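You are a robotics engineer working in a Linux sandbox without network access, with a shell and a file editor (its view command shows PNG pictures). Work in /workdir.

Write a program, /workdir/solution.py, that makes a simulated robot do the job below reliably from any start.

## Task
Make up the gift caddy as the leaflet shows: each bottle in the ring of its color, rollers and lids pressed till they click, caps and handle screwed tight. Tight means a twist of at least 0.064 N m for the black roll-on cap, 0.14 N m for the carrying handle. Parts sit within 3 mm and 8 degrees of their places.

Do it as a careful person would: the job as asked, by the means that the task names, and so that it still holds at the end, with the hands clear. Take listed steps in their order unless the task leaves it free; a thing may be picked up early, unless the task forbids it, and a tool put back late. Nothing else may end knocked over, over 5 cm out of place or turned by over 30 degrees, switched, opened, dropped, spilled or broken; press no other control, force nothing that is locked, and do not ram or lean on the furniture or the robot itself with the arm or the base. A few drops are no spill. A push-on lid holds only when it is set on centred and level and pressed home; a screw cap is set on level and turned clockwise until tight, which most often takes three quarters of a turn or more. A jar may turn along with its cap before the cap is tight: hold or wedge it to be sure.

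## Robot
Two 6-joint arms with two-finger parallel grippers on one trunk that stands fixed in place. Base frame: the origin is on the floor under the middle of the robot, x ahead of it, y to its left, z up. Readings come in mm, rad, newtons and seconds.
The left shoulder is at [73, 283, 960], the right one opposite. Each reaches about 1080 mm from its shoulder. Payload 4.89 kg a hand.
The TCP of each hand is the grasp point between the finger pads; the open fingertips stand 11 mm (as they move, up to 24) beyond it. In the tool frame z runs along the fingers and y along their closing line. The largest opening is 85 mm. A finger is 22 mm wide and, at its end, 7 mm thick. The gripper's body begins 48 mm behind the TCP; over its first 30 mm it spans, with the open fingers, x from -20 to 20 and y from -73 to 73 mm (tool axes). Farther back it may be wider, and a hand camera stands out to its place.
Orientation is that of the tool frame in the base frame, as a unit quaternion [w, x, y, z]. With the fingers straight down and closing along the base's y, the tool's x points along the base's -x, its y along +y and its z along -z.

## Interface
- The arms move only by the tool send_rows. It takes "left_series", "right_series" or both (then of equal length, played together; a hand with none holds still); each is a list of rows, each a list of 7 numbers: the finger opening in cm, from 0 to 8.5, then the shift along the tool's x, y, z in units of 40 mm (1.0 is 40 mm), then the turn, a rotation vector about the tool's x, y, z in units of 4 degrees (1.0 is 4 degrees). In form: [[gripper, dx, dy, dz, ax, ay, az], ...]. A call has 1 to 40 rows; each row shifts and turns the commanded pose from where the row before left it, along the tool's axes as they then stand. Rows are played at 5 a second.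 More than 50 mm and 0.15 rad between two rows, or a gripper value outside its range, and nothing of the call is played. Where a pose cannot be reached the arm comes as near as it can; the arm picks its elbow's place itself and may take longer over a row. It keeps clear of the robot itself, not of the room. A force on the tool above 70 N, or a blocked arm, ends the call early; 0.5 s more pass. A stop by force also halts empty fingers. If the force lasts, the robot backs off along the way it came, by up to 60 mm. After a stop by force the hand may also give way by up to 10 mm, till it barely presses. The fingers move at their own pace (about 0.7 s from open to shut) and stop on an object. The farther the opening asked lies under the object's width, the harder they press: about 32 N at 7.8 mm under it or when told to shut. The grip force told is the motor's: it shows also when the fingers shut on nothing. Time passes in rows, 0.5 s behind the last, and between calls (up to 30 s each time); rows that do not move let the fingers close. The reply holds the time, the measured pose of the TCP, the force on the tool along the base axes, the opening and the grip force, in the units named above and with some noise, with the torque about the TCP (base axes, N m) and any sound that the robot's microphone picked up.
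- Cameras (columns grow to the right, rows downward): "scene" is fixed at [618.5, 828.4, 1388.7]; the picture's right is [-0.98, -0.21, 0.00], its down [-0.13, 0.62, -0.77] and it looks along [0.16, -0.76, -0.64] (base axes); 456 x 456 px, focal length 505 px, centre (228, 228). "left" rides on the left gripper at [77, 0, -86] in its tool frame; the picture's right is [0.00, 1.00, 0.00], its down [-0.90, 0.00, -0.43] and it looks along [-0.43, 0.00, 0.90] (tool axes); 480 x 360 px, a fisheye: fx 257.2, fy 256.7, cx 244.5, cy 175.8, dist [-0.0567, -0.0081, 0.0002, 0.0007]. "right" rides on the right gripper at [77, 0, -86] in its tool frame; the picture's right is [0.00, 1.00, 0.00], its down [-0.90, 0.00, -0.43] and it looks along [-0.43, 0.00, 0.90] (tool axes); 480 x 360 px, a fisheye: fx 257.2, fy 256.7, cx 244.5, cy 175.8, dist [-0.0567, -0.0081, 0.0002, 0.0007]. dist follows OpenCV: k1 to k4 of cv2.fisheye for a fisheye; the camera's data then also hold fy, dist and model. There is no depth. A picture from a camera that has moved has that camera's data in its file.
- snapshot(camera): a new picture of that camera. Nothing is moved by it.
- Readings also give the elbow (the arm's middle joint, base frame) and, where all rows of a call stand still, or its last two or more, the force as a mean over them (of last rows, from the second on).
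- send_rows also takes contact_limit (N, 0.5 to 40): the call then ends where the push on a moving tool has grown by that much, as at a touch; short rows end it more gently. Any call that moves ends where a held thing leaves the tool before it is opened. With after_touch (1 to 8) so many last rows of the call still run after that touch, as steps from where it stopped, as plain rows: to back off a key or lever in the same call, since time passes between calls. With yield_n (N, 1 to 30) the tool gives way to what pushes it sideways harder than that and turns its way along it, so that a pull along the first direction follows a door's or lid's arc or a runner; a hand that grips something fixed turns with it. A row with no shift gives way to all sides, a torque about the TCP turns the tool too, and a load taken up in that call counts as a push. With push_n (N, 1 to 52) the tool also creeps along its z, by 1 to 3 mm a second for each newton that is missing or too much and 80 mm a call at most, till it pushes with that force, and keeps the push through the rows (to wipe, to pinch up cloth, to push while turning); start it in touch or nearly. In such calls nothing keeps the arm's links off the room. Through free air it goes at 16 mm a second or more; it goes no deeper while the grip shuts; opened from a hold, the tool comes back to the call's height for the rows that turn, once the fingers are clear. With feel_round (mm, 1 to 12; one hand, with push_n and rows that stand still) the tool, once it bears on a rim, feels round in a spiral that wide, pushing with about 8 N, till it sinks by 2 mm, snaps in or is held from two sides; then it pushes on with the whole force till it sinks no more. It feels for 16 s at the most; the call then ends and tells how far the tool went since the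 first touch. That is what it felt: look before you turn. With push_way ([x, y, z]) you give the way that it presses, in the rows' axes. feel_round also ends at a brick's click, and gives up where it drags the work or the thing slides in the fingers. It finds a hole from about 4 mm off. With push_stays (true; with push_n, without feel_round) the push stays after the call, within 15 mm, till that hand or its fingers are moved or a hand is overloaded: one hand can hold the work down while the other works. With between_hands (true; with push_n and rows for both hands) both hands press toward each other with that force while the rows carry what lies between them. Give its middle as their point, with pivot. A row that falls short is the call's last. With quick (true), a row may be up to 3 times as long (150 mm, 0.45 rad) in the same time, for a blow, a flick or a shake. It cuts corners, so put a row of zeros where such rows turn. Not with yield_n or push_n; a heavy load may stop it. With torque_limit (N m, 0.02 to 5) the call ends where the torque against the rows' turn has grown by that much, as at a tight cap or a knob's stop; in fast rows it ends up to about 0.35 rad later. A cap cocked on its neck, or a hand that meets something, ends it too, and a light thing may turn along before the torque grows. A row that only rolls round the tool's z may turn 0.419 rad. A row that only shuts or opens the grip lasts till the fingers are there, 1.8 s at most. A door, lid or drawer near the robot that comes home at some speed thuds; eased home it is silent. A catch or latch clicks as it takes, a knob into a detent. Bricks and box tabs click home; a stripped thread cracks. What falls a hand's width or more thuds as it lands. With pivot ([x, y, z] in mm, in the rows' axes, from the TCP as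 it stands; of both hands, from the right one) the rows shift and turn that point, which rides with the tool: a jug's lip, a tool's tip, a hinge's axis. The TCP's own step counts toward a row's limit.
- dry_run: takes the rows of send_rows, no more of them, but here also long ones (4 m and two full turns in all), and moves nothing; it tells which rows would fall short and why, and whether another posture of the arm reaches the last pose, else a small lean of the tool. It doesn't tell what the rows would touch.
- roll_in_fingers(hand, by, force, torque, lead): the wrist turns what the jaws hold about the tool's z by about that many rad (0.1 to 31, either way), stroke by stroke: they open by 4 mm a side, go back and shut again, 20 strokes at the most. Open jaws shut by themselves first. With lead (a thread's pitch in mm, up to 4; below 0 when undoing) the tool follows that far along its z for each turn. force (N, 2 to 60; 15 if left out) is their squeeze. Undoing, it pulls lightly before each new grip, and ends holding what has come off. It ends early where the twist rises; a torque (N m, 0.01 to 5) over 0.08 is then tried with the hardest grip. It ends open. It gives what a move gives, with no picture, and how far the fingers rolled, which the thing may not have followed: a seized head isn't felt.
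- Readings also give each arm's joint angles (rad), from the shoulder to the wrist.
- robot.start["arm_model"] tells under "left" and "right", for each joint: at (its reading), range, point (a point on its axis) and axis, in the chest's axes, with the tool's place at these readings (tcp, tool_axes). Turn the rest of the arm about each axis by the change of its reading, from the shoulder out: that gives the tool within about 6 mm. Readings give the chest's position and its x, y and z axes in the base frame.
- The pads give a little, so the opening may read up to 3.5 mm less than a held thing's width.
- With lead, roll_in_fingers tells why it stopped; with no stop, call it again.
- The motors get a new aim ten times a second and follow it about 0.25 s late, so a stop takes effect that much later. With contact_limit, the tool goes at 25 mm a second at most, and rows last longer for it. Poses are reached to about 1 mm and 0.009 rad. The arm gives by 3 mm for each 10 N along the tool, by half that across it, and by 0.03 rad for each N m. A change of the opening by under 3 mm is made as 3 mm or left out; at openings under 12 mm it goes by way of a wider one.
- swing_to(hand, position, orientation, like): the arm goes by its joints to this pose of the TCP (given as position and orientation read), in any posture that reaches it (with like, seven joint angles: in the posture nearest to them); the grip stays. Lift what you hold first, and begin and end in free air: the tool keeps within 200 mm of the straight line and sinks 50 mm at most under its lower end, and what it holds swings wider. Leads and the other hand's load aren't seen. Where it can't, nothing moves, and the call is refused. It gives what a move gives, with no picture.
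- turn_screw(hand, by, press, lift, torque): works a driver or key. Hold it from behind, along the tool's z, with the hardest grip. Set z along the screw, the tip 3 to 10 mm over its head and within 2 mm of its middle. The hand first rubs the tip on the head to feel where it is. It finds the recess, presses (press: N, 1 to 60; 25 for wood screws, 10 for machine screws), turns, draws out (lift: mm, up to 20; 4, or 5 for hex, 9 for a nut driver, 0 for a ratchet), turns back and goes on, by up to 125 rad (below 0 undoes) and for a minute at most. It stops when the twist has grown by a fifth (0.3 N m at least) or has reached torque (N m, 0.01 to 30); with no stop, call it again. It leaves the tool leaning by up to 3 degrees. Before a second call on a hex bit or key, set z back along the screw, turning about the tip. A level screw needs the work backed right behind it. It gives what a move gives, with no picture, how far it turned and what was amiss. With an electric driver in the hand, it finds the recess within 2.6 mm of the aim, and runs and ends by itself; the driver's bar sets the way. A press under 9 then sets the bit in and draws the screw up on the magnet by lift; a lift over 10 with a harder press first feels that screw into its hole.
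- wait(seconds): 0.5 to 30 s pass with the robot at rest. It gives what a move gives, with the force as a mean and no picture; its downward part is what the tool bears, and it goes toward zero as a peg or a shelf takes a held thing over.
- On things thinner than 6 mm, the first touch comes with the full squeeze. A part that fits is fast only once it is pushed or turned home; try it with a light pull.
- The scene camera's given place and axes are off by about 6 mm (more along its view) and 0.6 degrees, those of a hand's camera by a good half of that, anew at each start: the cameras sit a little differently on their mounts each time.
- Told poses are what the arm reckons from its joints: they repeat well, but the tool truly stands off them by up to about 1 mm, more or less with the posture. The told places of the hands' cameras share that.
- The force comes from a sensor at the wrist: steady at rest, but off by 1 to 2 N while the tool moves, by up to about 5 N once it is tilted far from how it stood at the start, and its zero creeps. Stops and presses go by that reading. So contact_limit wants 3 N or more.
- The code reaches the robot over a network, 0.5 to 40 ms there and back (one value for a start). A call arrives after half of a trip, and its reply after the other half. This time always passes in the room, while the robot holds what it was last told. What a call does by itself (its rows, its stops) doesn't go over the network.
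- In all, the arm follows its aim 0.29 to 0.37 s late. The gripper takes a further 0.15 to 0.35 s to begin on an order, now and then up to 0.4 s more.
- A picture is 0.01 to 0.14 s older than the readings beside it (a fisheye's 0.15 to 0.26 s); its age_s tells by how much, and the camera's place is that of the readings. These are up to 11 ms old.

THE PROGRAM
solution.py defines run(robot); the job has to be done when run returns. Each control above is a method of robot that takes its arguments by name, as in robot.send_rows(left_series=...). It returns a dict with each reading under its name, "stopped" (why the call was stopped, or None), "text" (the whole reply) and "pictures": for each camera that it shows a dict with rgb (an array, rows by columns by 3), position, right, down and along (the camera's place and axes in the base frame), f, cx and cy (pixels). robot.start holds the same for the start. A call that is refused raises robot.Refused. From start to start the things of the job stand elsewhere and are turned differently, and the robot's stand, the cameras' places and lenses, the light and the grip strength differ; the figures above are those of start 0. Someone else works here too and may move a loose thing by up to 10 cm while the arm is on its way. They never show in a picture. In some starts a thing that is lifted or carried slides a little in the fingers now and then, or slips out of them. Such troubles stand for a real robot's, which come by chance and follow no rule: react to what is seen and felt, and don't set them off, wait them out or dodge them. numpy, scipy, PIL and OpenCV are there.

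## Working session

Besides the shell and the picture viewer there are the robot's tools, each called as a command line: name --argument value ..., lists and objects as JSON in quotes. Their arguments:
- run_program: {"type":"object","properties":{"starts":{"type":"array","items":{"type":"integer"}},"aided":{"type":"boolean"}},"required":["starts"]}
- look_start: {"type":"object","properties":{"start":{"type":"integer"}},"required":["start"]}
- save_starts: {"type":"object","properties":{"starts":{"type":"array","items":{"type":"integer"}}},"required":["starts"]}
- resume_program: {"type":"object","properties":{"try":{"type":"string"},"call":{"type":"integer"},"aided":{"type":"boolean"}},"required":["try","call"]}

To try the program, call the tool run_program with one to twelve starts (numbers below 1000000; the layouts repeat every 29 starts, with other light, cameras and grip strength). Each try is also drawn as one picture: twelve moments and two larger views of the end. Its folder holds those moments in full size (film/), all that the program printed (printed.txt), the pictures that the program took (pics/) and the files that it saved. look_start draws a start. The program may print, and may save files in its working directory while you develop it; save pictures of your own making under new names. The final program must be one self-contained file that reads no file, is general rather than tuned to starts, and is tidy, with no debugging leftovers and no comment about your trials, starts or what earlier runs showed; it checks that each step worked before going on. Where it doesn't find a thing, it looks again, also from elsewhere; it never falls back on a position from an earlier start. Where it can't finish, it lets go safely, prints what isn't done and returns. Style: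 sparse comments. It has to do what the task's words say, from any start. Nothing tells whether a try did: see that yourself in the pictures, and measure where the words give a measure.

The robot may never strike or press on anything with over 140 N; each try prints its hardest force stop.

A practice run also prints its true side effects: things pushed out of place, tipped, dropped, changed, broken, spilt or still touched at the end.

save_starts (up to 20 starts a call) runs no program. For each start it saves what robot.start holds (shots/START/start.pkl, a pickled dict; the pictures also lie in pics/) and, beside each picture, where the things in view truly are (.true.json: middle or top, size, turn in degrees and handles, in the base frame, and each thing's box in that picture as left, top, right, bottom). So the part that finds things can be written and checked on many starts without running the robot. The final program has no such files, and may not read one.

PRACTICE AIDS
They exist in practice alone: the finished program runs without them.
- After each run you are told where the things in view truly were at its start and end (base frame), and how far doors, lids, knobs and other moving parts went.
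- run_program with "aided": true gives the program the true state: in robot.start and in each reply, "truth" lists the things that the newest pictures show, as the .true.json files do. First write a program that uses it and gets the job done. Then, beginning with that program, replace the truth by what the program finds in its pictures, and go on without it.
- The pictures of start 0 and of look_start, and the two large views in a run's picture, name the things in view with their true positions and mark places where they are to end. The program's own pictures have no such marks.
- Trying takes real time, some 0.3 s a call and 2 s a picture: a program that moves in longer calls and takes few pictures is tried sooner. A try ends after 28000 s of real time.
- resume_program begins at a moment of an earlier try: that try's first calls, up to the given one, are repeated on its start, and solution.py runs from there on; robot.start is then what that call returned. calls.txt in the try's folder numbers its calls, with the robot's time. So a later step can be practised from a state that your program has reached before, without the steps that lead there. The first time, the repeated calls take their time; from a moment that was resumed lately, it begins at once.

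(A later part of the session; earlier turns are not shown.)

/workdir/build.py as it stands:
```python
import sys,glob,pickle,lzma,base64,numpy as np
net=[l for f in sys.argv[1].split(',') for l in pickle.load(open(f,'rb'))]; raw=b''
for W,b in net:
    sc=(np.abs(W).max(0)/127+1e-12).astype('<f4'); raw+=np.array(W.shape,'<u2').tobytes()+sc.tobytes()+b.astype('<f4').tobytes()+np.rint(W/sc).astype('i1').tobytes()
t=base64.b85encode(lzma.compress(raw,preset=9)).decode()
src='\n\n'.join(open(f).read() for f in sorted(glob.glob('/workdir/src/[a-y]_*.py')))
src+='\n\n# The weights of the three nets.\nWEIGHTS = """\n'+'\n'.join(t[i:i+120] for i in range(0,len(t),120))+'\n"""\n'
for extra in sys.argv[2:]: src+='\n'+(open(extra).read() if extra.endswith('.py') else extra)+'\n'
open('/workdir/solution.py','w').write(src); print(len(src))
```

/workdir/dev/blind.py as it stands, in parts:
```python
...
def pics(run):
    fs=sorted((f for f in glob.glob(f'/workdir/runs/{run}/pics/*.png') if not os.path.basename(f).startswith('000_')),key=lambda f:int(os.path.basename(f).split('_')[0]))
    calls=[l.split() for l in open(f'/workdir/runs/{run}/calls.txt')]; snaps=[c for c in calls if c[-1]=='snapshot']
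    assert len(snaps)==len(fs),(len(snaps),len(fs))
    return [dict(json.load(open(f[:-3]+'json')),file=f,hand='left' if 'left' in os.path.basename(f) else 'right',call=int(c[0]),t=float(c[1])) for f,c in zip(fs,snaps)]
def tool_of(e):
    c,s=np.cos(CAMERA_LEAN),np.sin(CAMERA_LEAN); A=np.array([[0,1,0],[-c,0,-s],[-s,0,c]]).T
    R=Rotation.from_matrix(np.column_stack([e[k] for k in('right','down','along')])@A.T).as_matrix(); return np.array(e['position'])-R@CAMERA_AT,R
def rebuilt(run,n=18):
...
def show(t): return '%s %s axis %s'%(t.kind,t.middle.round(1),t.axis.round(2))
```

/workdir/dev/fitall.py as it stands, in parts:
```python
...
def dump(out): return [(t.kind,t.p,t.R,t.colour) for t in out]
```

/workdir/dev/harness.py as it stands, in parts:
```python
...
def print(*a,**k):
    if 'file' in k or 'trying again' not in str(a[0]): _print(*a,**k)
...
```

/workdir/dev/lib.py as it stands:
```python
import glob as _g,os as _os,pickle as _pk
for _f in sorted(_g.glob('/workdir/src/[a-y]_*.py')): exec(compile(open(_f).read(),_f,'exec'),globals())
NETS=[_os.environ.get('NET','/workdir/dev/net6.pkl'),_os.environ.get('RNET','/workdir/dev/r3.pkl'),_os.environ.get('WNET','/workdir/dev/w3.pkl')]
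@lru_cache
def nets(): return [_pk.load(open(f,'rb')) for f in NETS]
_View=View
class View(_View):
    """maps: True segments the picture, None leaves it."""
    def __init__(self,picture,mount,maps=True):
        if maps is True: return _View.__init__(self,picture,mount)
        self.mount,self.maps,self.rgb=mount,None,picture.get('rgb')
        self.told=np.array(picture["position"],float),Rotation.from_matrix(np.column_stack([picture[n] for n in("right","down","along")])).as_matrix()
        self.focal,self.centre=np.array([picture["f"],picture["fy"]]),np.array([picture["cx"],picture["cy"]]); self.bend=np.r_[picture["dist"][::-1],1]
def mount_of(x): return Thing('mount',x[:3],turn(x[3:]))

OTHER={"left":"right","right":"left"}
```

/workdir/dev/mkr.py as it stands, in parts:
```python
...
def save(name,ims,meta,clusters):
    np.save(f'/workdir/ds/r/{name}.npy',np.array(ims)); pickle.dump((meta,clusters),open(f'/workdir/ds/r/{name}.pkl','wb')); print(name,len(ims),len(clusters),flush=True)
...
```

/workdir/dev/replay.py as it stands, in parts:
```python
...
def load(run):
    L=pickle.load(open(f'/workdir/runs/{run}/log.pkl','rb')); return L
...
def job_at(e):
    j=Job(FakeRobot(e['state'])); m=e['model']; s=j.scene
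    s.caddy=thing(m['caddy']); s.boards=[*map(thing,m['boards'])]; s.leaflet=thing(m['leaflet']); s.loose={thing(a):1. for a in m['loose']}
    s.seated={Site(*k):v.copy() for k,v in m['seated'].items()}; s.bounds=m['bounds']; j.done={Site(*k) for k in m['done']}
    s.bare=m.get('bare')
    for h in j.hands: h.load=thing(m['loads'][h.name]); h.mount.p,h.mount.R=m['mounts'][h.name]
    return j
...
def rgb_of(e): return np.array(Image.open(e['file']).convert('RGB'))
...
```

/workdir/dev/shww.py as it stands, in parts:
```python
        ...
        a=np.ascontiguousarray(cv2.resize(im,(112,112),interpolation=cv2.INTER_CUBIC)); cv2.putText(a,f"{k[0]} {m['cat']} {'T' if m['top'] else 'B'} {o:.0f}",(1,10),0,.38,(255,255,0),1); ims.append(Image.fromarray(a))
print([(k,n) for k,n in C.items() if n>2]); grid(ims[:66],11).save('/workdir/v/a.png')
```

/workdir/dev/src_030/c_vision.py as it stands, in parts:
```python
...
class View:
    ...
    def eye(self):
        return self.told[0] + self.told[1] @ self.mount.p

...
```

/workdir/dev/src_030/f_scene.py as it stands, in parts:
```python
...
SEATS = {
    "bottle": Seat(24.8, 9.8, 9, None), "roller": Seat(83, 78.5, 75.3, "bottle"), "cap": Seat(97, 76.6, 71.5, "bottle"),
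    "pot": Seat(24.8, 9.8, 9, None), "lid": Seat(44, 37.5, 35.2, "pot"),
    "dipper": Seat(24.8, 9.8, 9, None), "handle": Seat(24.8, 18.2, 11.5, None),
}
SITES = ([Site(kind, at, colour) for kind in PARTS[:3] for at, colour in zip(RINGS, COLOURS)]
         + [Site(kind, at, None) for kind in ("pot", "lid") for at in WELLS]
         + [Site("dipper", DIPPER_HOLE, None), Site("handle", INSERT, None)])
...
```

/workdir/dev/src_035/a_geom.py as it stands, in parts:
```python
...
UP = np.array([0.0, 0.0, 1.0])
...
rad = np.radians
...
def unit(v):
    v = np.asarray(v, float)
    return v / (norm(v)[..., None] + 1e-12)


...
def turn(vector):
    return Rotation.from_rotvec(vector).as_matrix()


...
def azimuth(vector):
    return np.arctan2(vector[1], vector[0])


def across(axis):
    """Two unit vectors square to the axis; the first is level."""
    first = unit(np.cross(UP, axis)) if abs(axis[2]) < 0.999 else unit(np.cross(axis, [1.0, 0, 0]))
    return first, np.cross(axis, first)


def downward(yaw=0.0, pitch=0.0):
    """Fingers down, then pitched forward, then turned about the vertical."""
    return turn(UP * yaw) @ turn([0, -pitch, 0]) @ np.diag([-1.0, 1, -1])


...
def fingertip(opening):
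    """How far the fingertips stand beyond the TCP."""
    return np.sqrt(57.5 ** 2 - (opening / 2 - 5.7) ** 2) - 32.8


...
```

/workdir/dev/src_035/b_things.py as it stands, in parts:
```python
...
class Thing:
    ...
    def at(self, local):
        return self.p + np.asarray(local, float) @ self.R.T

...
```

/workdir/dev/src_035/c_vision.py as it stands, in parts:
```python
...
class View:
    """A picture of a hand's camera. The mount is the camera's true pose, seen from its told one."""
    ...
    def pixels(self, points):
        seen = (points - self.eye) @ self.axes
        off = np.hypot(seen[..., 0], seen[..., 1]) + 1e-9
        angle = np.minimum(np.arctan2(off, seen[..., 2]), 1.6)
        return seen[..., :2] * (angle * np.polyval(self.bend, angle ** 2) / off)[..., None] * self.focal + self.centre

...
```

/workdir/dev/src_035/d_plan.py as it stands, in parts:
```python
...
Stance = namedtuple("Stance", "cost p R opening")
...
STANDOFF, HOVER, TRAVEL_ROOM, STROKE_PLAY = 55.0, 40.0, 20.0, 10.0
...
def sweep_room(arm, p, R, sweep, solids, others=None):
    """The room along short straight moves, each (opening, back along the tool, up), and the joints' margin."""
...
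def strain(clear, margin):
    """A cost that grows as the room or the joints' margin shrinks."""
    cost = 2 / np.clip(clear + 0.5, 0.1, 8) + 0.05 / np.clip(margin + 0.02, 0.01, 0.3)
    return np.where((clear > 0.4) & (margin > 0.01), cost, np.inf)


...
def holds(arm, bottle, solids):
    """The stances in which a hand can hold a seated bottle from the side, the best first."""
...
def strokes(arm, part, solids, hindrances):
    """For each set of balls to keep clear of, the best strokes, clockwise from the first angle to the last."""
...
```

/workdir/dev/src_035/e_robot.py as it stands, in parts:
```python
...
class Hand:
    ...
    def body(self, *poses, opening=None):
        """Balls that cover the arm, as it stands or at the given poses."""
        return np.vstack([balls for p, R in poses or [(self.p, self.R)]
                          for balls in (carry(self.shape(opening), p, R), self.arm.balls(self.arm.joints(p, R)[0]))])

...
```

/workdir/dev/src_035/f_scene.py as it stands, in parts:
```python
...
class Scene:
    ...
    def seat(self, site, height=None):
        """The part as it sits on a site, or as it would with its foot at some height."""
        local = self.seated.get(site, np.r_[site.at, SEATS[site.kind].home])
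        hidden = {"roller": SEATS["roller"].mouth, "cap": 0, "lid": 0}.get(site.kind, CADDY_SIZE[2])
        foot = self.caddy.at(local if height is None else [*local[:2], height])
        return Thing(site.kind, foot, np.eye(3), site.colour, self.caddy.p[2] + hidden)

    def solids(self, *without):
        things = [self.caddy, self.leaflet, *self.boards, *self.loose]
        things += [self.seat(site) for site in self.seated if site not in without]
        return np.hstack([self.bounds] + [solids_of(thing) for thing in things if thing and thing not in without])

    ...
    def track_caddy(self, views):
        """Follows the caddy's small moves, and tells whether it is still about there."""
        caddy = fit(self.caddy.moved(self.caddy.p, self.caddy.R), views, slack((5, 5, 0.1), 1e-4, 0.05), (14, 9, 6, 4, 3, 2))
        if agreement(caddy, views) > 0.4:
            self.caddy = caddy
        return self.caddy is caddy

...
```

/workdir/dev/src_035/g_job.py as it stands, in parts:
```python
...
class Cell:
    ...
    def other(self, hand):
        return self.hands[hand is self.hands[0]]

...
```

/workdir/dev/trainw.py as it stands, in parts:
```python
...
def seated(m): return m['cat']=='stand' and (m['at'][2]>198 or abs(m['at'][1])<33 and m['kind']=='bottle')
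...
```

View /workdir/runs/035_start160/film.png

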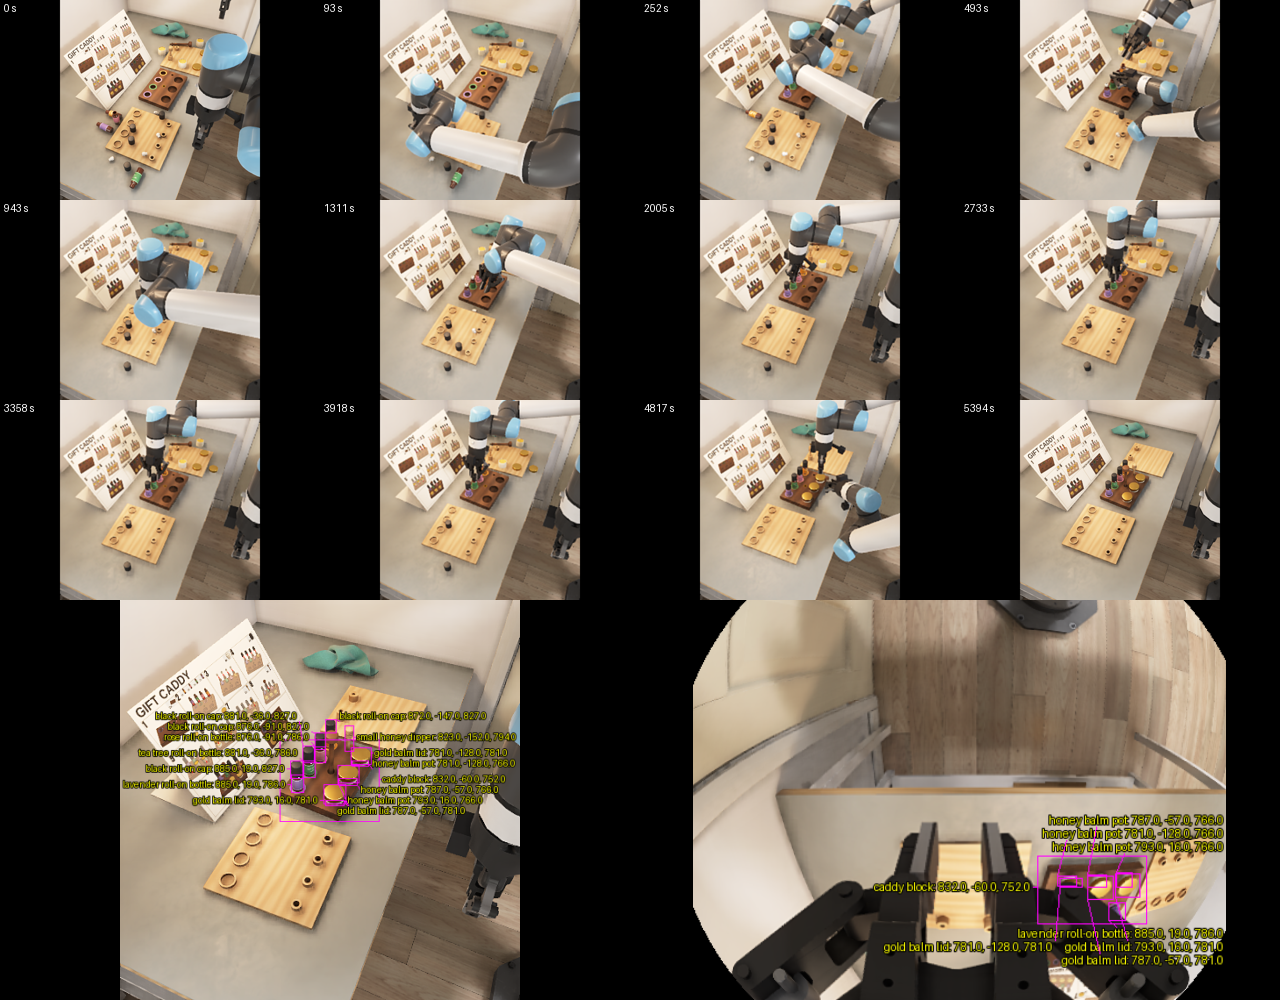

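```bash
cd /workdir/dev; export OPENBLAS_NUM_THREADS=1; cat > tl.py <<'E'
# lists the looks of a run without harness, with the tool's place
import sys
from blind import *
E=pics(sys.argv[1]); a,b=map(float,sys.argv[2:4])
for i,e in enumerate(E):
    if a<=e['t']<=b:
        p,R=tool_of(e); print(i,'#%d'%e['call'],round(e['t']),e['hand'][0],p.round().astype(int),'lean',round(np.degrees(np.arccos(-R[2,2]))))
E
cat > sheet.py <<'E'
# contact sheet: run, columns, indices; C=[x,y,z] S=mm crops round a point
import sys
from blind import *
E=pics(sys.argv[1]); cols=int(sys.argv[2]); I=[k for a in sys.argv[3:] for k in (range(int(a.split('-')[0]),int(a.split('-')[-1])+1))]; tiles=[]
for i in I:
    e=E[i]; im=rgb_of(e)
    if os.environ.get('C'):
        v=View.__new__(View); v.mount=Thing('mount',np.zeros(3),np.eye(3)); v.told=np.array(e['position']),np.column_stack([e[k] for k in('right','down','along')]); v.focal=np.array([e['f'],e['fy']]); v.centre=np.array([e['cx'],e['cy']]); v.bend=np.r_[e['dist'][::-1],1]
        c=np.array(eval(os.environ['C']),float); S=float(os.environ.get('S',40)); a,b=across(unit(c-v.eye)); st=np.linspace(-S,S,240)[:,None]
        im=cv2.remap(im,v.pixels(c-st*a-st[:,None]*b).astype(np.float32),None,cv2.INTER_CUBIC)
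    im=im.copy(); cv2.putText(im,'%d %s %.0f'%(i,e['hand'][0],e['t']),(3,14),0,.5,(255,0,0),1); tiles.append(im)
tiles+=[tiles[0]*0]*(-len(tiles)%cols)
Image.fromarray(np.vstack([np.hstack(tiles[k:k+cols]) for k in range(0,len(tiles),cols)])).save('/workdir/v/a.png')
E
python tl.py 035_start160 380 1000
```

```text
67 #205 396 r [890 -48 881] lean 60
68 #206 396 l [871  30 873] lean 45
69 #207 397 r [890 -48 881] lean 60
70 #210 399 l [869  32 855] lean 45
71 #211 400 r [890 -48 881] lean 60
72 #219 411 l [831  42 884] lean 45
73 #220 411 r [890 -48 881] lean 60
74 #236 440 l [734 306 884] lean 15
75 #238 443 l [743 245 870] lean 30
76 #240 447 l [792 318 832] lean 15
77 #247 465 r [ 851 -117  915] lean 45
78 #248 465 l [867 -25 874] lean 75
79 #249 465 r [ 851 -117  915] lean 45
80 #252 468 l [867 -24 853] lean 75
81 #253 468 r [ 851 -117  915] lean 45
82 #328 576 r [886 -86 899] lean 45
83 #329 576 l [869 -20 872] lean 75
84 #330 577 r [886 -86 899] lean 45
85 #333 579 l [868 -19 853] lean 75
86 #334 579 r [886 -86 899] lean 45
87 #422 704 l [822   7 852] lean 75
88 #423 704 r [886 -85 899] lean 45
89 #436 733 l [686 208 871] lean 30
90 #438 736 l [739 238 884] lean 15
91 #440 740 l [783 220 884] lean 15
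92 #442 748 l [752 174 884] lean 15
93 #446 756 l [713 388 882] lean 15
94 #448 759 l [830 440 886] lean 0
95 #450 762 l [950 316 881] lean 15
96 #453 768 l [918 118 882] lean 15
97 #455 771 l [819 240 885] lean 0
98 #457 773 l [700 180 885] lean 0
99 #459 776 l [803 133 870] lean 30
100 #461 783 l [751 255 871] lean 30
101 #463 788 l [799 176 831] lean 15
102 #469 799 l [746 374 868] lean 30
103 #471 801 l [856 378 868] lean 30
104 #473 804 l [924 290 868] lean 30
105 #475 807 l [884 103 868] lean 30
106 #477 810 l [760 215 867] lean 30
107 #479 813 l [653 134 868] lean 30
108 #481 816 r [ 700 -420  885] lean 0
109 #483 818 r [ 830 -440  886] lean 1
110 #485 820 r [ 950 -350  886] lean 0
111 #487 822 r [ 931 -184  881] lean 15
112 #489 830 r [ 851 -228  882] lean 15
113 #491 834 r [ 701 -245  869] lean 30
114 #493 838 l [653 374 868] lean 30
115 #495 840 l [805 380 868] lean 30
116 #497 843 l [904 303 868] lean 30
117 #499 846 l [870 125 868] lean 30
118 #501 849 l [820 274 880] lean 15
119 #503 852 l [668 192 881] lean 15
120 #505 857 r [ 676 -396  882] lean 15
121 #507 859 r [ 817 -408  882] lean 15
122 #509 862 r [ 918 -337  882] lean 15
123 #511 864 r [ 898 -164  881] lean 15
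124 #513 867 r [ 821 -241  886] lean 0
125 #515 870 r [ 669 -193  881] lean 15
126 #517 873 l [712 193 871] lean 30
127 #519 879 l [833 328 874] lean 45
128 #522 889 l [800 177 832] lean 15
129 #529 908 l [809 182 884] lean 15
130 #532 914 l [722  62 875] lean 45
131 #534 926 l [778 193 831] lean 0
132 #540 943 l [778 194 888] lean 0
133 #542 950 l [824 241 870] lean 30
134 #544 965 l [778 194 832] lean 0
135 #550 984 l [676  92 875] lean 45
136 #552 990 l [764 227 884] lean 15
137 #555 996 l [746 374 868] lean 30
138 #557 998 l [855 379 868] lean 30
```

```bash
cd /workdir/dev; export OPENBLAS_NUM_THREADS=1; C="[884,-30,835]" S=35 python sheet.py 035_start160 5 78-81 83-88; python tl.py 035_start160 1000 1900 | awk '{printf "%s | ", $0} NR%3==0{print ""}' | head -70
```

```text
139 #559 1001 l [925 290 868] lean 30 | 140 #561 1004 l [884 104 868] lean 30 | 141 #563 1007 l [760 215 868] lean 30 | 
142 #565 1010 l [654 133 868] lean 30 | 143 #567 1020 l [808 208 884] lean 15 | 144 #569 1026 l [633 193 874] lean 45 | 
145 #571 1037 l [798 176 832] lean 15 | 146 #577 1057 l [802 134 871] lean 30 | 147 #579 1060 l [778 195 889] lean 0 | 
148 #581 1071 l [797 175 831] lean 15 | 149 #587 1093 l [721 328 875] lean 45 | 150 #589 1096 l [833 328 874] lean 45 | 
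151 #591 1107 l [753 217 826] lean 30 | 152 #597 1119 l [725 359 868] lean 30 | 153 #599 1121 l [855 379 868] lean 30 | 
154 #601 1124 l [925 289 868] lean 30 | 155 #603 1127 l [883 104 867] lean 30 | 156 #605 1130 l [760 216 867] lean 30 | 
157 #607 1133 l [654 133 868] lean 30 | 158 #609 1136 r [ 700 -420  886] lean 0 | 159 #611 1138 r [ 830 -441  885] lean 0 | 
160 #613 1140 r [ 950 -350  886] lean 0 | 161 #615 1142 r [ 931 -184  882] lean 15 | 162 #617 1150 r [ 851 -228  881] lean 15 | 
163 #619 1154 r [ 700 -245  868] lean 30 | 164 #621 1158 l [653 374 869] lean 30 | 165 #623 1160 l [805 378 868] lean 30 | 
166 #625 1163 l [904 303 868] lean 30 | 167 #627 1166 l [870 125 868] lean 30 | 168 #629 1169 l [821 274 881] lean 15 | 
169 #631 1172 l [668 193 881] lean 15 | 170 #633 1177 r [ 676 -396  881] lean 15 | 171 #635 1179 r [ 817 -408  881] lean 15 | 
172 #637 1182 r [ 919 -337  882] lean 15 | 173 #639 1185 r [ 899 -163  881] lean 15 | 174 #641 1187 r [ 820 -241  886] lean 0 | 
175 #643 1190 r [ 669 -192  881] lean 15 | 176 #645 1202 l [676  93 875] lean 45 | 177 #647 1206 l [802 135 871] lean 30 | 
178 #652 1218 l [767  16 857] lean 45 | 179 #654 1219 l [766  17 857] lean 45 | 180 #656 1225 l [801  98 840] lean 0 | 
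181 #658 1227 l [803 102 837] lean 0 | 182 #672 1255 l [744 194 884] lean 15 | 183 #674 1258 l [754 255 871] lean 30 | 
184 #676 1262 l [799 177 831] lean 15 | 185 #682 1275 l [778 161 884] lean 15 | 186 #684 1282 l [809 207 884] lean 15 | 
187 #687 1292 l [804 171 826] lean 30 | 188 #693 1311 l [797  30 861] lean 30 | 189 #695 1314 l [688  34 865] lean 45 | 
190 #697 1325 l [822  83 821] lean 0 | 191 #711 1360 l [627 335 873] lean 15 | 192 #713 1364 l [674 336 874] lean 15 | 
193 #715 1368 l [650 414 806] lean 45 | 194 #723 1389 r [ 855 -154  881] lean 60 | 195 #724 1389 l [867 -76 875] lean 45 | 
196 #725 1389 r [ 855 -154  881] lean 60 | 197 #728 1392 l [865 -76 855] lean 45 | 198 #729 1392 r [ 854 -155  881] lean 60 | 
199 #737 1403 l [832 -57 883] lean 45 | 200 #738 1403 r [ 854 -154  881] lean 60 | 201 #752 1430 l [744 194 883] lean 15 | 
202 #754 1433 l [753 254 871] lean 30 | 203 #756 1437 l [799 177 831] lean 15 | 204 #763 1453 l [778 160 884] lean 15 | 
205 #765 1460 l [809 208 884] lean 15 | 206 #768 1470 l [805 173 826] lean 30 | 207 #776 1492 l [802 134 871] lean 30 | 
208 #778 1497 l [717 170 870] lean 30 | 209 #780 1507 l [799 177 831] lean 15 | 210 #785 1524 l [777 260 871] lean 30 | 
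211 #787 1528 l [809 208 884] lean 15 | 212 #789 1539 l [778 194 831] lean 0 | 213 #795 1557 l [644 250 874] lean 45 | 
214 #797 1562 l [722  61 874] lean 45 | 215 #799 1574 l [781 191 832] lean 0 | 216 #805 1590 l [716 220 871] lean 30 | 
217 #807 1594 l [790 163 884] lean 15 | 218 #809 1608 l [778 195 832] lean 1 | 219 #824 1644 l [616 149 875] lean 15 | 
220 #826 1648 l [650 116 874] lean 15 | 221 #828 1653 l [688 188 805] lean 45 | 222 #836 1672 r [ 880 -204  853] lean 45 | 
223 #837 1672 l [ 862 -133  875] lean 45 | 224 #838 1673 r [ 880 -204  853] lean 45 | 225 #841 1675 l [ 863 -131  854] lean 45 | 
226 #842 1675 r [ 880 -204  853] lean 45 | 227 #850 1687 l [ 830 -112  884] lean 45 | 228 #851 1687 r [ 880 -204  853] lean 45 | 
229 #866 1716 l [852 267 858] lean 15 | 230 #868 1720 l [863 255 859] lean 15 | 231 #870 1724 l [845 264 836] lean 15 | 
232 #878 1743 r [890 -87 903] lean 60 | 233 #879 1743 l [885  28 897] lean 15 | 234 #880 1743 r [890 -87 903] lean 60 | 
235 #883 1746 l [884  28 876] lean 15 | 236 #884 1746 r [890 -87 903] lean 60 | 237 #892 1758 l [870  30 904] lean 15 | 
238 #893 1758 r [890 -87 903] lean 60 | 239 #895 1765 l [905  81 824] lean 56 | 240 #901 1776 r [888  20 889] lean 15 | 
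241 #979 1893 r [882  26 884] lean 15 | 242 #980 1893 l [905  81 825] lean 56 | 243 #982 1896 l [806 301 858] lean 15 | 
```

View /workdir/v/a.png

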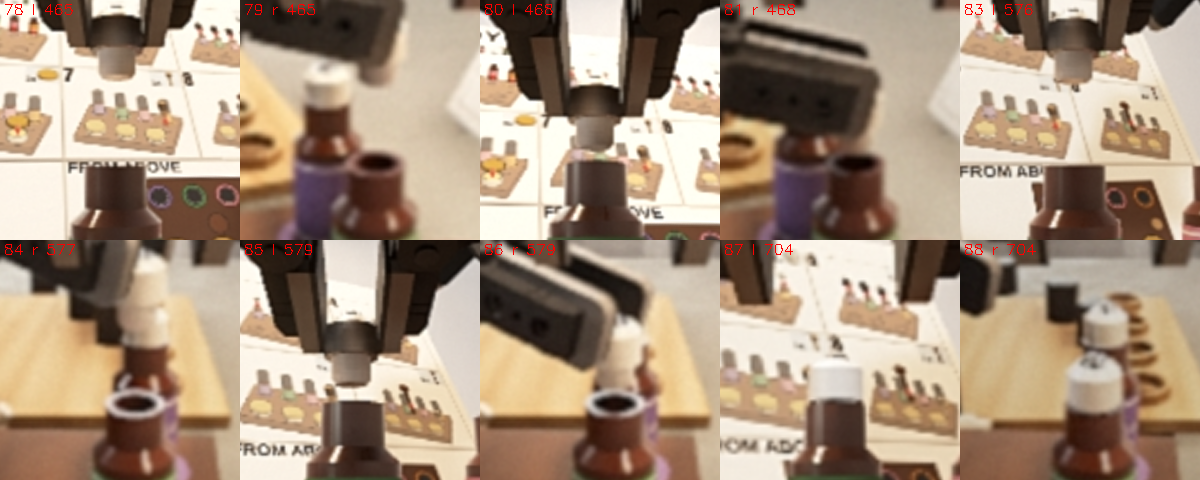

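```bash
cd /workdir; for f in runs/0[23]*/log.txt; do awk -v f=$f '/-- /{cap=($0~/cap/); w=0} /screw .* hold None/&&cap{w=1; print f,$0} w&&/stroke/&&!/screw/{print "   ",$0}' $f; done | cut -c1-170 | tail -n 70; cd dev; python tl.py 035_start160 1900 2700 | awk '{printf "%s | ", $0} NR%3==0{print ""}' | head
```

```text
244 #984 1900 l [789 294 859] lean 15 | 245 #986 1902 l [781 289 837] lean 15 | 246 #995 1925 r [ 886 -122  929] lean 45 | 
247 #996 1925 l [884 -27 898] lean 15 | 248 #997 1925 r [ 886 -122  929] lean 45 | 249 #1000 1928 l [884 -29 876] lean 12 | 
250 #1001 1928 r [ 886 -122  929] lean 45 | 251 #1009 1941 l [874 -22 906] lean 12 | 252 #1010 1941 r [ 886 -122  929] lean 45 | 
253 #1013 1948 r [884 -32 891] lean 8 | 254 #1202 2186 l [885  26 903] lean 45 | 255 #1203 2186 r [885 -33 885] lean 8 | 
256 #1204 2186 l [885  26 903] lean 45 | 257 #1209 2197 r [885 -34 886] lean 8 | 258 #1354 2358 l [886  28 901] lean 45 | 
259 #1355 2358 r [885 -33 886] lean 8 | 260 #1356 2358 l [886  28 901] lean 45 | 261 #1361 2369 r [884 -34 886] lean 8 | 
262 #1503 2527 l [884  26 902] lean 45 | 263 #1504 2527 r [883 -34 886] lean 8 | 264 #1505 2527 l [884  26 902] lean 45 | 
265 #1510 2538 r [884 -35 887] lean 8 | 266 #1648 2690 l [883  26 900] lean 45 | 267 #1649 2690 r [883 -34 886] lean 8 | 
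268 #1650 2690 l [883  26 900] lean 45 | 
```

```bash
cd /workdir; grep -l "hold None" runs/*/log.txt | wc -l; for f in runs/*/log.txt; do awk -v f=$f '/-- /{cap=($0~/cap/); w=0} /screw .* hold None/&&cap{w=1; print f,$0} w&&/stroke/&&!/screw/{print "   ",$0}' $f; done | cut -c1-150 > /tmp/w.txt; wc -l /tmp/w.txt; grep -c runs /tmp/w.txt; tail -n 60 /tmp/w.txt; ls runs | awk -F_ '{print $1}' | uniq -c | tr '\n' ' '
```

```text
37
0 /tmp/w.txt
0
      1 002       1 004       1 005       1 006       1 007       1 008       1 009       1 010       1 011       1 012       1 013       1 014       4 015      12 016      12 017       1 018       1 019       1 020       1 021       1 022       2 023      12 024       1 025       1 026       1 027       1 028       1 029      12 030      12 031      12 032      12 033      12 034      12 035 
```

```bash
cd /workdir/dev; export OPENBLAS_NUM_THREADS=1; C="[884,-32,810]" S=70 python sheet.py 035_start160 5 251-260; cat resume.py
```

```text
# python resume.py run time net extra...   : builds a solution that goes on from the state at the first event at or after that time
import sys,pickle,base64,lzma,subprocess,numpy as np,glob
run,t=sys.argv[1],float(sys.argv[2]); L=pickle.load(open(f'/workdir/runs/{run}/log.pkl','rb')); e=[e for e in L if e['t']>=t-.06][0]
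calls=[l.split() for l in open(f'/workdir/runs/{run}/calls.txt') if l.split()[0].isdigit()]; n=[c for c in calls if float(c[1])<=e['t']+.051][-1]
S=pickle.load(open(sorted(glob.glob('/workdir/shots/*/start.pkl'))[0],'rb'))
def plain(x):
    if isinstance(x,np.ndarray): return ('nd',x.dtype.descr if x.dtype.names else x.dtype.str,x.shape,x.tobytes())
    if isinstance(x,dict): return {k:plain(v) for k,v in x.items()}
    if isinstance(x,(list,tuple)): return type(x)(map(plain,x))
    return x.item() if isinstance(x,np.generic) else x
blob=base64.b85encode(lzma.compress(pickle.dumps(plain((e['model'],{k:S[k] for k in('arm_model','chest position')},e['state']))))).decode()
open('/tmp/res.py','w').write('RESUME=%r\n'%blob)
subprocess.run(['python','/workdir/build.py',sys.argv[3],'/workdir/dev/harness.py','/tmp/res.py',*sys.argv[4:]]); print('event',e['event'],e['t'],'call',n)
```

View /workdir/v/a.png

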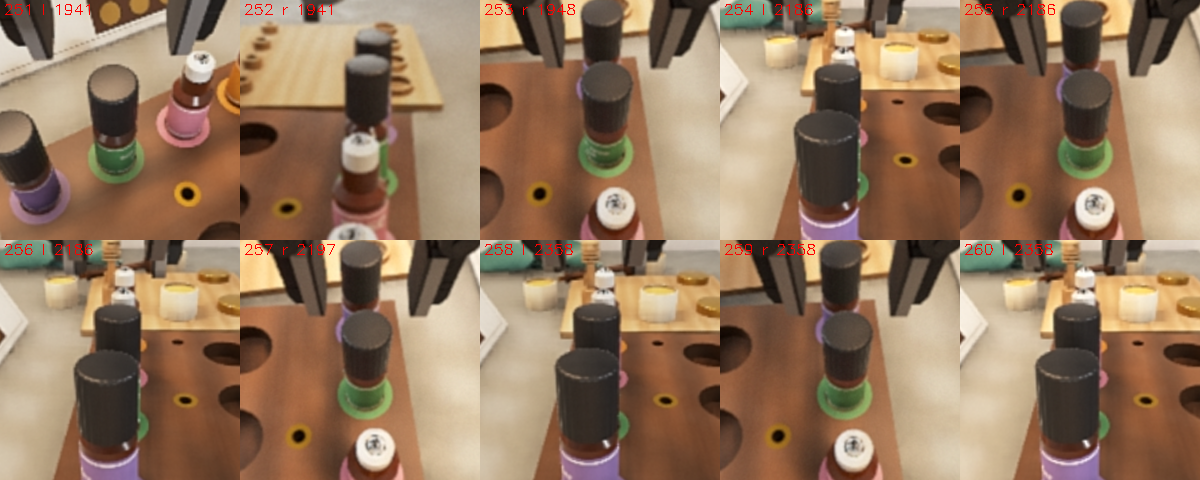

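```bash
cd /workdir; for r in 018 019 020 021 022 023 025 026 027 028 029; do for d in runs/${r}_*; do echo "== $d $(wc -l < $d/log.txt 2>/dev/null)"; done; done; cat dev/captest.py; cat dev/cap4.py | head -50
```

```text
== runs/018_start9 
== runs/019_start9 
== runs/020_start9 
== runs/021_start9 
== runs/022_start9 
== runs/023_start87 
== runs/023_start88 
== runs/025_start90 1
== runs/026_start90 1
== runs/027_start90 1
== runs/028_start90 54
== runs/029_start90 9
from fake import *
import fake
for st in (69,73,81,58,63,64,68,78,80,76):
    j=setup(st); j.sweep=lambda *a:[]; j.circle=lambda *a:[]; j.survey(); [setattr(h,'opening',20) or h.link.readings.update({h.name+'_gripper_width':20}) for h in j.hands]; s=j.scene
    s.loose={t:1 for t in s.loose if t.kind not in('bottle','roller','cap')}
    for x in SITES[:8]: s.seated[x]=np.r_[x.at,SEATS[x.kind].home]
    out=[]
    for x in SITES[8:12]: s.seated[x]=np.r_[x.at,SEATS[x.kind].home]
    t=time.time()
    for x in SITES[8:12]:
        s.seated[x][2]=76
        try:
            h,plan,hold=j.screw_plan(x); out.append('%s %.1f st%3.0f ln%3.0f h%.1f/%2.0f'%(h.name[0],plan.cost,np.degrees(plan.first-plan.last),np.degrees(np.arccos(-plan.grasp.R[2,2])),hold.cost,-np.sign(hold.R[2,0])*np.degrees(np.arccos(-hold.R[2,2]))))
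        except Trouble:
            out.append('FAIL')
        s.seated[x][2]=71.5
    print(st,s.caddy.p[:2].round(),round(np.degrees(azimuth(s.caddy.R[:,0]))),' | '.join(out),'%.0fs'%(time.time()-t),flush=True)
from fit2 import *
def undump(L): return [Thing(*a) for a in L]
def reload(s,net):
    D,E,M,V=prep(s,net); F=pickle.load(open(f'fits/{s}.pkl','rb'))
    for h in HANDS: M[h][:]=F['M'][h]
    for v in V: v.remount()
    return D,E,M,V,F,undump(F['things'])
if __name__=='__main__':
  net=pickle.load(open(sys.argv[1],'rb'))
  for s in map(int,sys.argv[2:]):
    D,E,M,V,F,T=reload(s,net)
    T=[t for t,i in zip(T,F['src']) if i>0 or t.kind!='cap']; src=[i for t,i in zip(undump(F['things']),F['src']) if i>0 or t.kind!='cap']
    for v,e in zip(V,E):
        f=e['rgb'].astype(np.float32); lum=cv2.resize(f[...,0],(240,180),interpolation=cv2.INTER_AREA); tb=v.maps['table']>200
        ref=np.median(lum[tb]) if tb.sum()>100 else 170
        code=render(e,v,T,F['table']); busy=cv2.resize((((code&bits(*PARTS,'robot','caddy','leaflet'))>0)|((code&IGN)>0)|((code&bits('table','board','stand'))==0)).astype(np.uint8),(240,180),interpolation=cv2.INTER_NEAREST)
        v.maps['cap']=(np.clip((.5-lum/ref)/.15+.5,0,1)*255*(1-busy)).astype(np.uint8); v.maps['cover']=np.maximum(busy*255,v.maps['cap'])
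    keep=SHAPES['cap']; SHAPES['cap']=keep[:1]
    f=find_parts('cap',V,[t for t in T if t.kind in PARTS],lambda p:p[1]>-50); best=sorted(f,key=f.get,reverse=True)
    for t in best[:1]:
        vs=facing(t.middle,V,12); fit(t,vs); T.append(t if t.axis[2]>0 else flipped(t)); src.append(-1)
    SHAPES['cap']=keep
    print(s,[(round(f[t],2),np.round(t.middle-[*F['table'],0],1).tolist(),round(np.degrees(np.arccos(abs(t.axis[2]))))) for t in best[:3]],flush=True)
    F.update(things=dump(T),src=src); pickle.dump(F,open(f'fits/{s}.pkl','wb'))bash: runs/018_start9/log.txt: No such file or directory
bash: runs/019_start9/log.txt: No such file or directory
bash: runs/020_start9/log.txt: No such file or directory
bash: runs/021_start9/log.txt: No such file or directory
bash: runs/022_start9/log.txt: No such file or directory
bash: runs/023_start87/log.txt: No such file or directory
bash: runs/023_start88/log.txt: No such file or directory
```

```bash
cd /workdir; cut -c1-200 runs/028_start90/log.txt; cut -c1-250 runs/029_start90/log.txt; tail -n 32 runs/028_start90/solution.py | cut -c1-220 | grep -v "^RESUME"
```

```text
 793.2 -- lavender cap (-84, 46) real 1 cpu 0
 793.2  screw left lean 23 stroke 1.6 hold 68
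 824.1   stroke 0.0+1.57  9 10 z 848.9
 835.8   stroke 1.6+1.57  8 6 z 845.9
 849.2   stroke 3.1+1.57  9 12 9 9 z 847.3
 864.5   stroke 4.7+1.57  -0 5 6 4 8 6 z 846.1
 879.3   stroke 6.3+1.57  9 8 8 9 8 7 z 845.6
 895.5   stroke 7.9+1.57 FIRM 5 4 8 10 11 21 19 z 844.4
 905.4   stroke 9.4+0.13 FIRM 27 22 z 842.8
 912.9 -- green cap (-28, 46) real 170 cpu 2
 926.5 pick left cap [840.7, 296.9, 765.5] [0.0, -0.0, 1.0] lean 15 open 43.6
 937.0  got 25.6
 950.6    #102 probe l [729.1, 69.8, 874.7] F [0.87, 0.9, 0.41] Tz 0.02 w 25.6  
 952.7    #103 probe l [729.1, 69.8, 870.0] F [0.56, 1.09, 0.7] Tz 0.03 w 25.6  
 955.6    #104 probe l [729.1, 69.8, 852.1] F [0.79, 0.84, 0.7] Tz 0.03 w 25.6  
 959.5 -- green cap (-28, 46) real 221 cpu 5
 959.5  screw right lean 8 stroke 1.6 hold 62
 992.7   stroke 0.0+1.57  1 1 z 851.1
1005.4   stroke 1.6+1.57  1 -0 z 849.6
1018.5   stroke 3.1+1.57  0 2 1 1 z 847.5
1032.8   stroke 4.7+1.57  -0 0 0 -0 -0 -2 z 848.4
1047.2   stroke 6.3+1.57  1 -1 -0 -3 -0 -1 z 846.7
1063.2   stroke 7.9+1.57 FIRM -0 -1 -1 0 2 25 26 z 846.8
1072.9   stroke 9.4+0.13 FIRM 21 21 z 845.0
1080.2 -- rose cap (28, 46) real 416 cpu 6
1091.8 pick left cap [833.6, 353.9, 765.5] [0.0, 0.0, 1.0] lean 0 open 43.6
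1102.1  got 25.9
1123.6    #210 probe l [767.2, 107.2, 871.6] F [0.26, -0.5, 0.34] Tz -0.01 w 25.9  
1125.6    #211 probe l [767.2, 107.2, 867.6] F [0.45, -0.6, 0.63] Tz -0.02 w 25.9  
1128.5    #212 probe l [767.7, 107.3, 848.8] F [0.47, -0.28, 0.25] Tz -0.01 w 25.9  
1132.5 -- rose cap (28, 46) real 474 cpu 8
1132.5  screw right lean 0 stroke 2.1 hold 62
1165.3   stroke 0.0+2.09  1 1 -0 z 850.5
1180.3   stroke 2.1+2.09  1 3 2 1 z 849.7
1197.5   stroke 4.2+2.09  1 2 1 2 2 2 2 2 z 849.9
1215.7   stroke 6.3+2.09  1 2 -0 2 1 -0 1 -0 z 847.6
1230.5   stroke 8.4+1.31 FIRM 1 0 6 12 24 23 z 846.9
1242.3   stroke 9.7+0.26 FIRM 17 16 19 18 z 847.5
1249.8 -- citrus cap (84, 46) real 671 cpu 9
1262.8 pick left cap [703.5, 465.2, 755.5] [0.0, 0.0, 1.0] lean 0 open 43.6
1273.3  got 25.9
1294.4    #318 probe l [810.1, 143.0, 872.0] F [0.65, -0.64, 0.31] Tz -0.03 w 25.6  
1296.5    #319 probe l [810.0, 143.0, 868.2] F [0.67, -0.57, 0.4] Tz -0.02 w 25.6  
1299.3    #320 probe l [809.7, 143.0, 850.0] F [0.66, -0.81, 0.4] Tz -0.03 w 25.6  
1303.5 -- citrus cap (84, 46) real 727 cpu 11
1303.5  screw right lean 15 stroke 1.6 hold 78
1334.2   stroke 0.0+1.57  11 14 z 848.2
1347.2   stroke 1.6+1.57  12 7 z 849.8
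1360.4   stroke 3.1+1.57  13 12 12 13 z 847.2
1375.5   stroke 4.7+1.57  0 1 5 6 7 8 z 847.9
1389.2   stroke 6.3+1.57  8 10 8 12 14 13 z 844.9
1404.9   stroke 7.9+1.57 FIRM 6 7 8 7 12 20 19 z 846.5
1415.0   stroke 9.4+0.13 FIRM 27 25 z 845.0
1431.7 real 942 cpu 12
 793.2  screw left lean 23 stroke 1.6 hold 68
 823.7   stroke 0.0+1.57  [g 0 F[0.3, 0.7, 0.3]] 6 10 [g 1 F[2.0, -0.9, -0.6]] Fbefore[0.4, -1.6, 2.6] z 846.9
 836.3   stroke 1.6+1.57  [g 1 F[-0.1, -0.3, 0.5]] 5 8 [g 4 F[1.4, -0.5, -0.6]] Fbefore[0.7, -5.0, 3.6] z 847.7
 849.8   stroke 3.1+1.57  [g 1 F[0.0, 0.2, -0.2]] 10 12 9 8 [g 8 F[1.0, -0.3, -0.9]] Fbefore[-1.1, -2.3, 2.0] z 846.4
 864.8   stroke 4.7+1.57  [g 1 F[-0.1, 0.2, 0.2]] 3 7 5 4 8 9 [g 8 F[1.7, -0.6, -0.8]] Fbefore[-0.2, -1.4, 2.7] z 845.5
 879.6   stroke 6.3+1.57  [g -0 F[1.0, -0.6, 0.0]] 6 7 6 10 6 6 [g 6 F[1.7, -0.4, -0.8]] Fbefore[2.8, -1.1, 2.3] z 843.9
 894.9   stroke 7.9+1.57  [g 0 F[0.1, 0.2, -0.1]] 7 8 9 11 15 15 [g 8 F[1.6, -0.8, -0.9]] Fbefore[1.0, -1.6, 2.9] z 844.9
 905.3   stroke 9.4+0.26 FIRM [g 4 F[-0.3, 0.0, 3.0]] 28 28 [g 4 F[-0.1, 0.3, -0.2]] Fbefore[-1.0, -0.2, 4.5] z 844.3
 923.2 real 182 cpu 3
            s.scene.track_caddy(v); event('gauge',hand=h.name,site=tuple(site)); return s.scene.seat(site).p*[1,1,0]
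        Job.gauge=gauge
    if RESUME:
        def unplain(x):
            if isinstance(x,tuple) and x and x[0]=='nd': return np.frombuffer(x[3],np.dtype(x[1])).reshape(x[2]).copy()
            if isinstance(x,dict): return {k:unplain(v) for k,v in x.items()}
            return type(x)(map(unplain,x)) if isinstance(x,(list,tuple)) else x
        m,more,st=unplain(pickle.loads(lzma.decompress(base64.b85decode(RESUME))))
        for k,v in {**st,**more}.items(): robot.start.setdefault(k,v)
    job=JOB[0]=Job(robot)
    if RESUME:
        s=job.scene; thing=lambda a:a and Thing(*a[:4]); s.caddy=thing(m['caddy']); s.boards=[*map(thing,m['boards'])]; s.leaflet=thing(m['leaflet']); s.loose={thing(a):1. for a in m['loose']}
        s.seated={Site(*k):v for k,v in m['seated'].items()}; s.bounds=m['bounds']; s.bare=m['bare']; job.done={Site(*k) for k in m['done']}; job.turned={k:0. for k in s.seated}
        for h in job.hands:
            h.load=thing(m['loads'][h.name]); h.mount.p,h.mount.R=m['mounts'][h.name]
            if h.load: h.opening=h.width-8
        job.survey=lambda *a:event('survey')
    if TEST: job.work=lambda:TEST(job)
    if UPTO:
        old=job.next_site; job.next_site=lambda kind:old(kind) if kind in UPTO else None
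    try:
        try: job.work()
        except Exception: traceback.print_exc(file=sys.stdout)
        job.finish()
    finally:
        _print([e['text'] for e in LOG if e['event']=='trouble'][:6].__repr__()[:300]); event('end'); pickle.dump(LOG,open('log.pkl','wb')); say('real %.0f cpu %.0f'%(time.time()-T0,time.process_time()))




BLIND=True; UPTO=('cap',); Job.audit=lambda s:None
```

```bash
cd /workdir/dev; export OPENBLAS_NUM_THREADS=1; cat > t160.py <<'E'
from blind import *
import time
j,E,V=rebuilt('035_start160'); s=j.scene
for t in s.loose:
    if t.kind=='roller': print(show(t),round(s.loose[t],2))
print(s.leaflet.p,azimuth(s.leaflet.R[:,0]),s.caddy.p); print([(b.kind,b.p.round(1),np.degrees(azimuth(b.R[:,0])).round(1)) for b in s.boards])
pickle.dump(dict(caddy=(s.caddy.kind,s.caddy.p,s.caddy.R),boards=[(b.kind,b.p,b.R) for b in s.boards],leaflet=('leaflet',s.leaflet.p,s.leaflet.R),loose=[(t.kind,t.p,t.R,t.colour) for t in s.loose],bounds=s.bounds,bare=s.bare,mounts={h.name:(h.mount.p,h.mount.R) for h in j.hands},seated={},done=[],loads=dict(left=None,right=None)),open('m160.pkl','wb'))
print(s.track_caddy([V(E[251]),V(E[252])]),s.caddy.p)
s.loose={t:1 for t in s.loose if t.kind not in('bottle','roller','cap')}
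for x in SITES[:9]: s.seated[x]=np.r_[x.at,SEATS[x.kind].home]
x=SITES[9]; s.seated[x]=np.r_[x.at,76]
for h in j.hands: h.opening=35; j.link.readings[h.name+'_gripper_width']=35
bottle=x._replace(kind='bottle')
for hand in j.hands:
    holder=j.other(hand); st=holds(holder.arm,s.seat(bottle),s.solids(bottle))
    plans=list(strokes(hand.arm,s.seat(x),s.solids(x),itertools.chain([None],(holder.body((o.p,o.R),opening=o.opening) for o in st))))
    print(hand.name,len(st),'alone %.1f'%plans[0].cost,[(round(o.cost,1),round(p.cost,1)) for o,p in zip(st,plans[1:]) if p.grasp])
    print([(round(np.degrees(azimuth(o.R[:,2]))),round(np.degrees(np.arccos(-o.R[2,2])*np.sign(-o.R[2,0])))) for o in st])
E
python t160.py
```

```text
roller [877.  370.7 748. ] axis [-0.59 -0.81  0.  ] 0.95
roller [751.9 207.9 758. ] axis [ 0.75 -0.66 -0.  ] 0.8
roller [810.5 100.9 749.5] axis [-0.65 -0.34 -0.68] 0.78
roller [767.6 306.4 758. ] axis [0.89 0.45 0.  ] 0.7
[1008.82067943  -33.87332158  740.00057565] -0.06401892689380774 [838.87114881 -55.3041645  739.65840816]
[('bottle board', array([807.9, 225.4, 740. ]), np.float64(-0.0)), ('pot board', array([ 808.1, -325.1,  740. ]), np.float64(0.0))]
True [838.30073761 -54.89866717 739.75293399]
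left 6 alone 3.1 []
[(0, 56), (0, 50), (0, 50), (0, -62), (0, -62), (-15, -62)]
right 5 alone 2.4 []
[(0, 56), (0, 50), (0, 50), (0, -62), (0, -62)]
```

```bash
cd /workdir/dev; export OPENBLAS_NUM_THREADS=1; cat > t160b.py <<'E'
from blind import *
import time,lib
m=pickle.load(open('m160.pkl','rb')); j=job_at(dict(state={},model=m)); s=j.scene
s.loose={t:1 for t in s.loose if t.kind not in('bottle','roller','cap')}
for x in SITES[:9]: s.seated[x]=np.r_[x.at,SEATS[x.kind].home]
x=SITES[9]; s.seated[x]=np.r_[x.at,76]
for h in j.hands: h.opening=35; j.link.readings[h.name+'_gripper_width']=35
bottle=x._replace(kind='bottle')
SP=turn(UP*(np.arange(48)*np.pi/24)[:,None])
def holds2(arm,bottle,solids):
    width,found=26,[]
    for lean,height,depth,play in itertools.product(rad([44,50,56,62,68,74,-50,-56,-62,-70,-78,-86]),(28,36,46),(10,4),(10,5)):
        R=SP@downward(0,lean); p=bottle.at(UP*height)-R[...,2]*(fingertip(width)-depth)
        sweep=[(width,0,0)]+[(width+play,back,0) for back in (0,12,28,STANDOFF)]
        costs=strain(*sweep_room(arm,p,R,sweep,solids))+R[:,2,2]**2
        found+=[(Stance(*st,width+play),(round(np.degrees(azimuth(st[2][:,2]))),round(np.degrees(lean)),height,depth,play)) for st in zip(costs,p,R) if np.isfinite(st[0])]
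    return found
for hand in j.hands:
    holder=j.other(hand); F=holds2(holder.arm,s.seat(bottle),s.solids(bottle)); st=[f[0] for f in F]; t=time.time()
    print(hand.name,len(st),sorted(Counter(f[1][:2] for f in F).items()))
    plans=list(strokes(hand.arm,s.seat(x),s.solids(x),itertools.chain([None],(holder.body((o.p,o.R),opening=o.opening) for o in st))))
    print('  ',[(f[1],round(float(f[0].cost),1),round(float(p.cost),1)) for f,p in zip(F,plans[1:]) if p.grasp][:20],time.time()-t)
E
python t160b.py; python fake.py 73 | tail -2; grep -A1 "green cap" ../runs/*start131/log.txt ../runs/*start102/log.txt | grep screw
```

```text
left 170 [((-15, -62), 9), ((-15, -56), 8), ((-15, -50), 5), ((-15, 50), 5), ((-15, 56), 5), ((-8, -62), 10), ((-8, -56), 10), ((-8, -50), 10), ((-8, 44), 10), ((-8, 50), 10), ((-8, 56), 6), ((-8, 62), 2), ((0, -62), 10), ((0, -56), 10), ((0, -50), 10), ((0, 44), 10), ((0, 50), 10), ((0, 56), 6), ((0, 62), 2), ((7, 44), 6), ((7, 50), 8), ((7, 56), 6), ((15, 50), 1), ((15, 56), 1)]
   [((0, 56, 36, 4, 10), 0.8, 7.4), ((7, 56, 36, 4, 10), 1.1, 7.9), ((-8, 56, 36, 4, 10), 0.8, 7.3), ((0, 56, 36, 4, 5), 0.8, 7.4), ((7, 56, 36, 4, 5), 1.0, 7.9), ((-8, 56, 36, 4, 5), 0.8, 7.3), ((0, 62, 46, 4, 10), 1.6, 7.3), ((0, 62, 46, 4, 5), 1.6, 7.3)] 3.4908499717712402
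right 158 [((-15, 50), 5), ((-15, 56), 5), ((-8, -50), 10), ((-8, 44), 10), ((-8, 50), 10), ((-8, 56), 6), ((-8, 62), 2), ((0, -62), 10), ((0, -56), 10), ((0, -50), 10), ((0, 44), 10), ((0, 50), 10), ((0, 56), 6), ((0, 62), 2), ((7, 44), 6), ((7, 50), 8), ((7, 56), 6), ((8, -62), 10), ((8, -56), 9), ((8, -50), 8), ((15, -62), 1), ((15, -56), 1), ((15, -50), 1), ((15, 50), 1), ((15, 56), 1)]
   [((0, 50, 28, 4, 10), 1.5, 5.7), ((7, 50, 28, 4, 10), 2.2, 6.9), ((-8, 50, 28, 4, 10), 1.5, 5.5), ((0, 50, 28, 4, 5), 1.5, 5.7), ((7, 50, 28, 4, 5), 1.5, 6.9), ((-15, 50, 28, 4, 5), 1.5, 4.3), ((-8, 50, 28, 4, 5), 1.5, 5.5), ((0, 56, 36, 4, 10), 0.8, 5.4), ((7, 56, 36, 4, 10), 1.1, 5.5), ((-15, 56, 36, 4, 10), 1.2, 4.2), ((-8, 56, 36, 4, 10), 0.8, 4.2), ((0, 56, 36, 4, 5), 0.8, 5.4), ((7, 56, 36, 4, 5), 1.0, 5.5), ((-15, 56, 36, 4, 5), 1.0, 4.2), ((-8, 56, 36, 4, 5), 0.8, 4.2), ((0, 62, 46, 4, 10), 1.6, 4.2), ((-8, 62, 46, 4, 10), 1.6, 4.2), ((0, 62, 46, 4, 5), 1.6, 4.2), ((-8, 62, 46, 4, 5), 1.6, 4.2), ((-8, -50, 28, 4, 10), 2.5, 7.6)] 4.134200811386108
The caddy is made up.
73 calls 649 sim 1339 cpu 76 layovers bbrr strokes 1.2 2.1W 1.6 1.6 5.2 detours 2 0
```

```bash
cd /workdir/dev; export OPENBLAS_NUM_THREADS=1; C="[780,194,758]" S=45 python sheet.py 035_start160 5 89 90 92 99 101 126 128 131 134 145 148 151 184 187 203 206 209 212 215 218; ls ../runs | grep -E "start(73|102|131)"
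```

```text
016_start73
030_start102
032_start131
```

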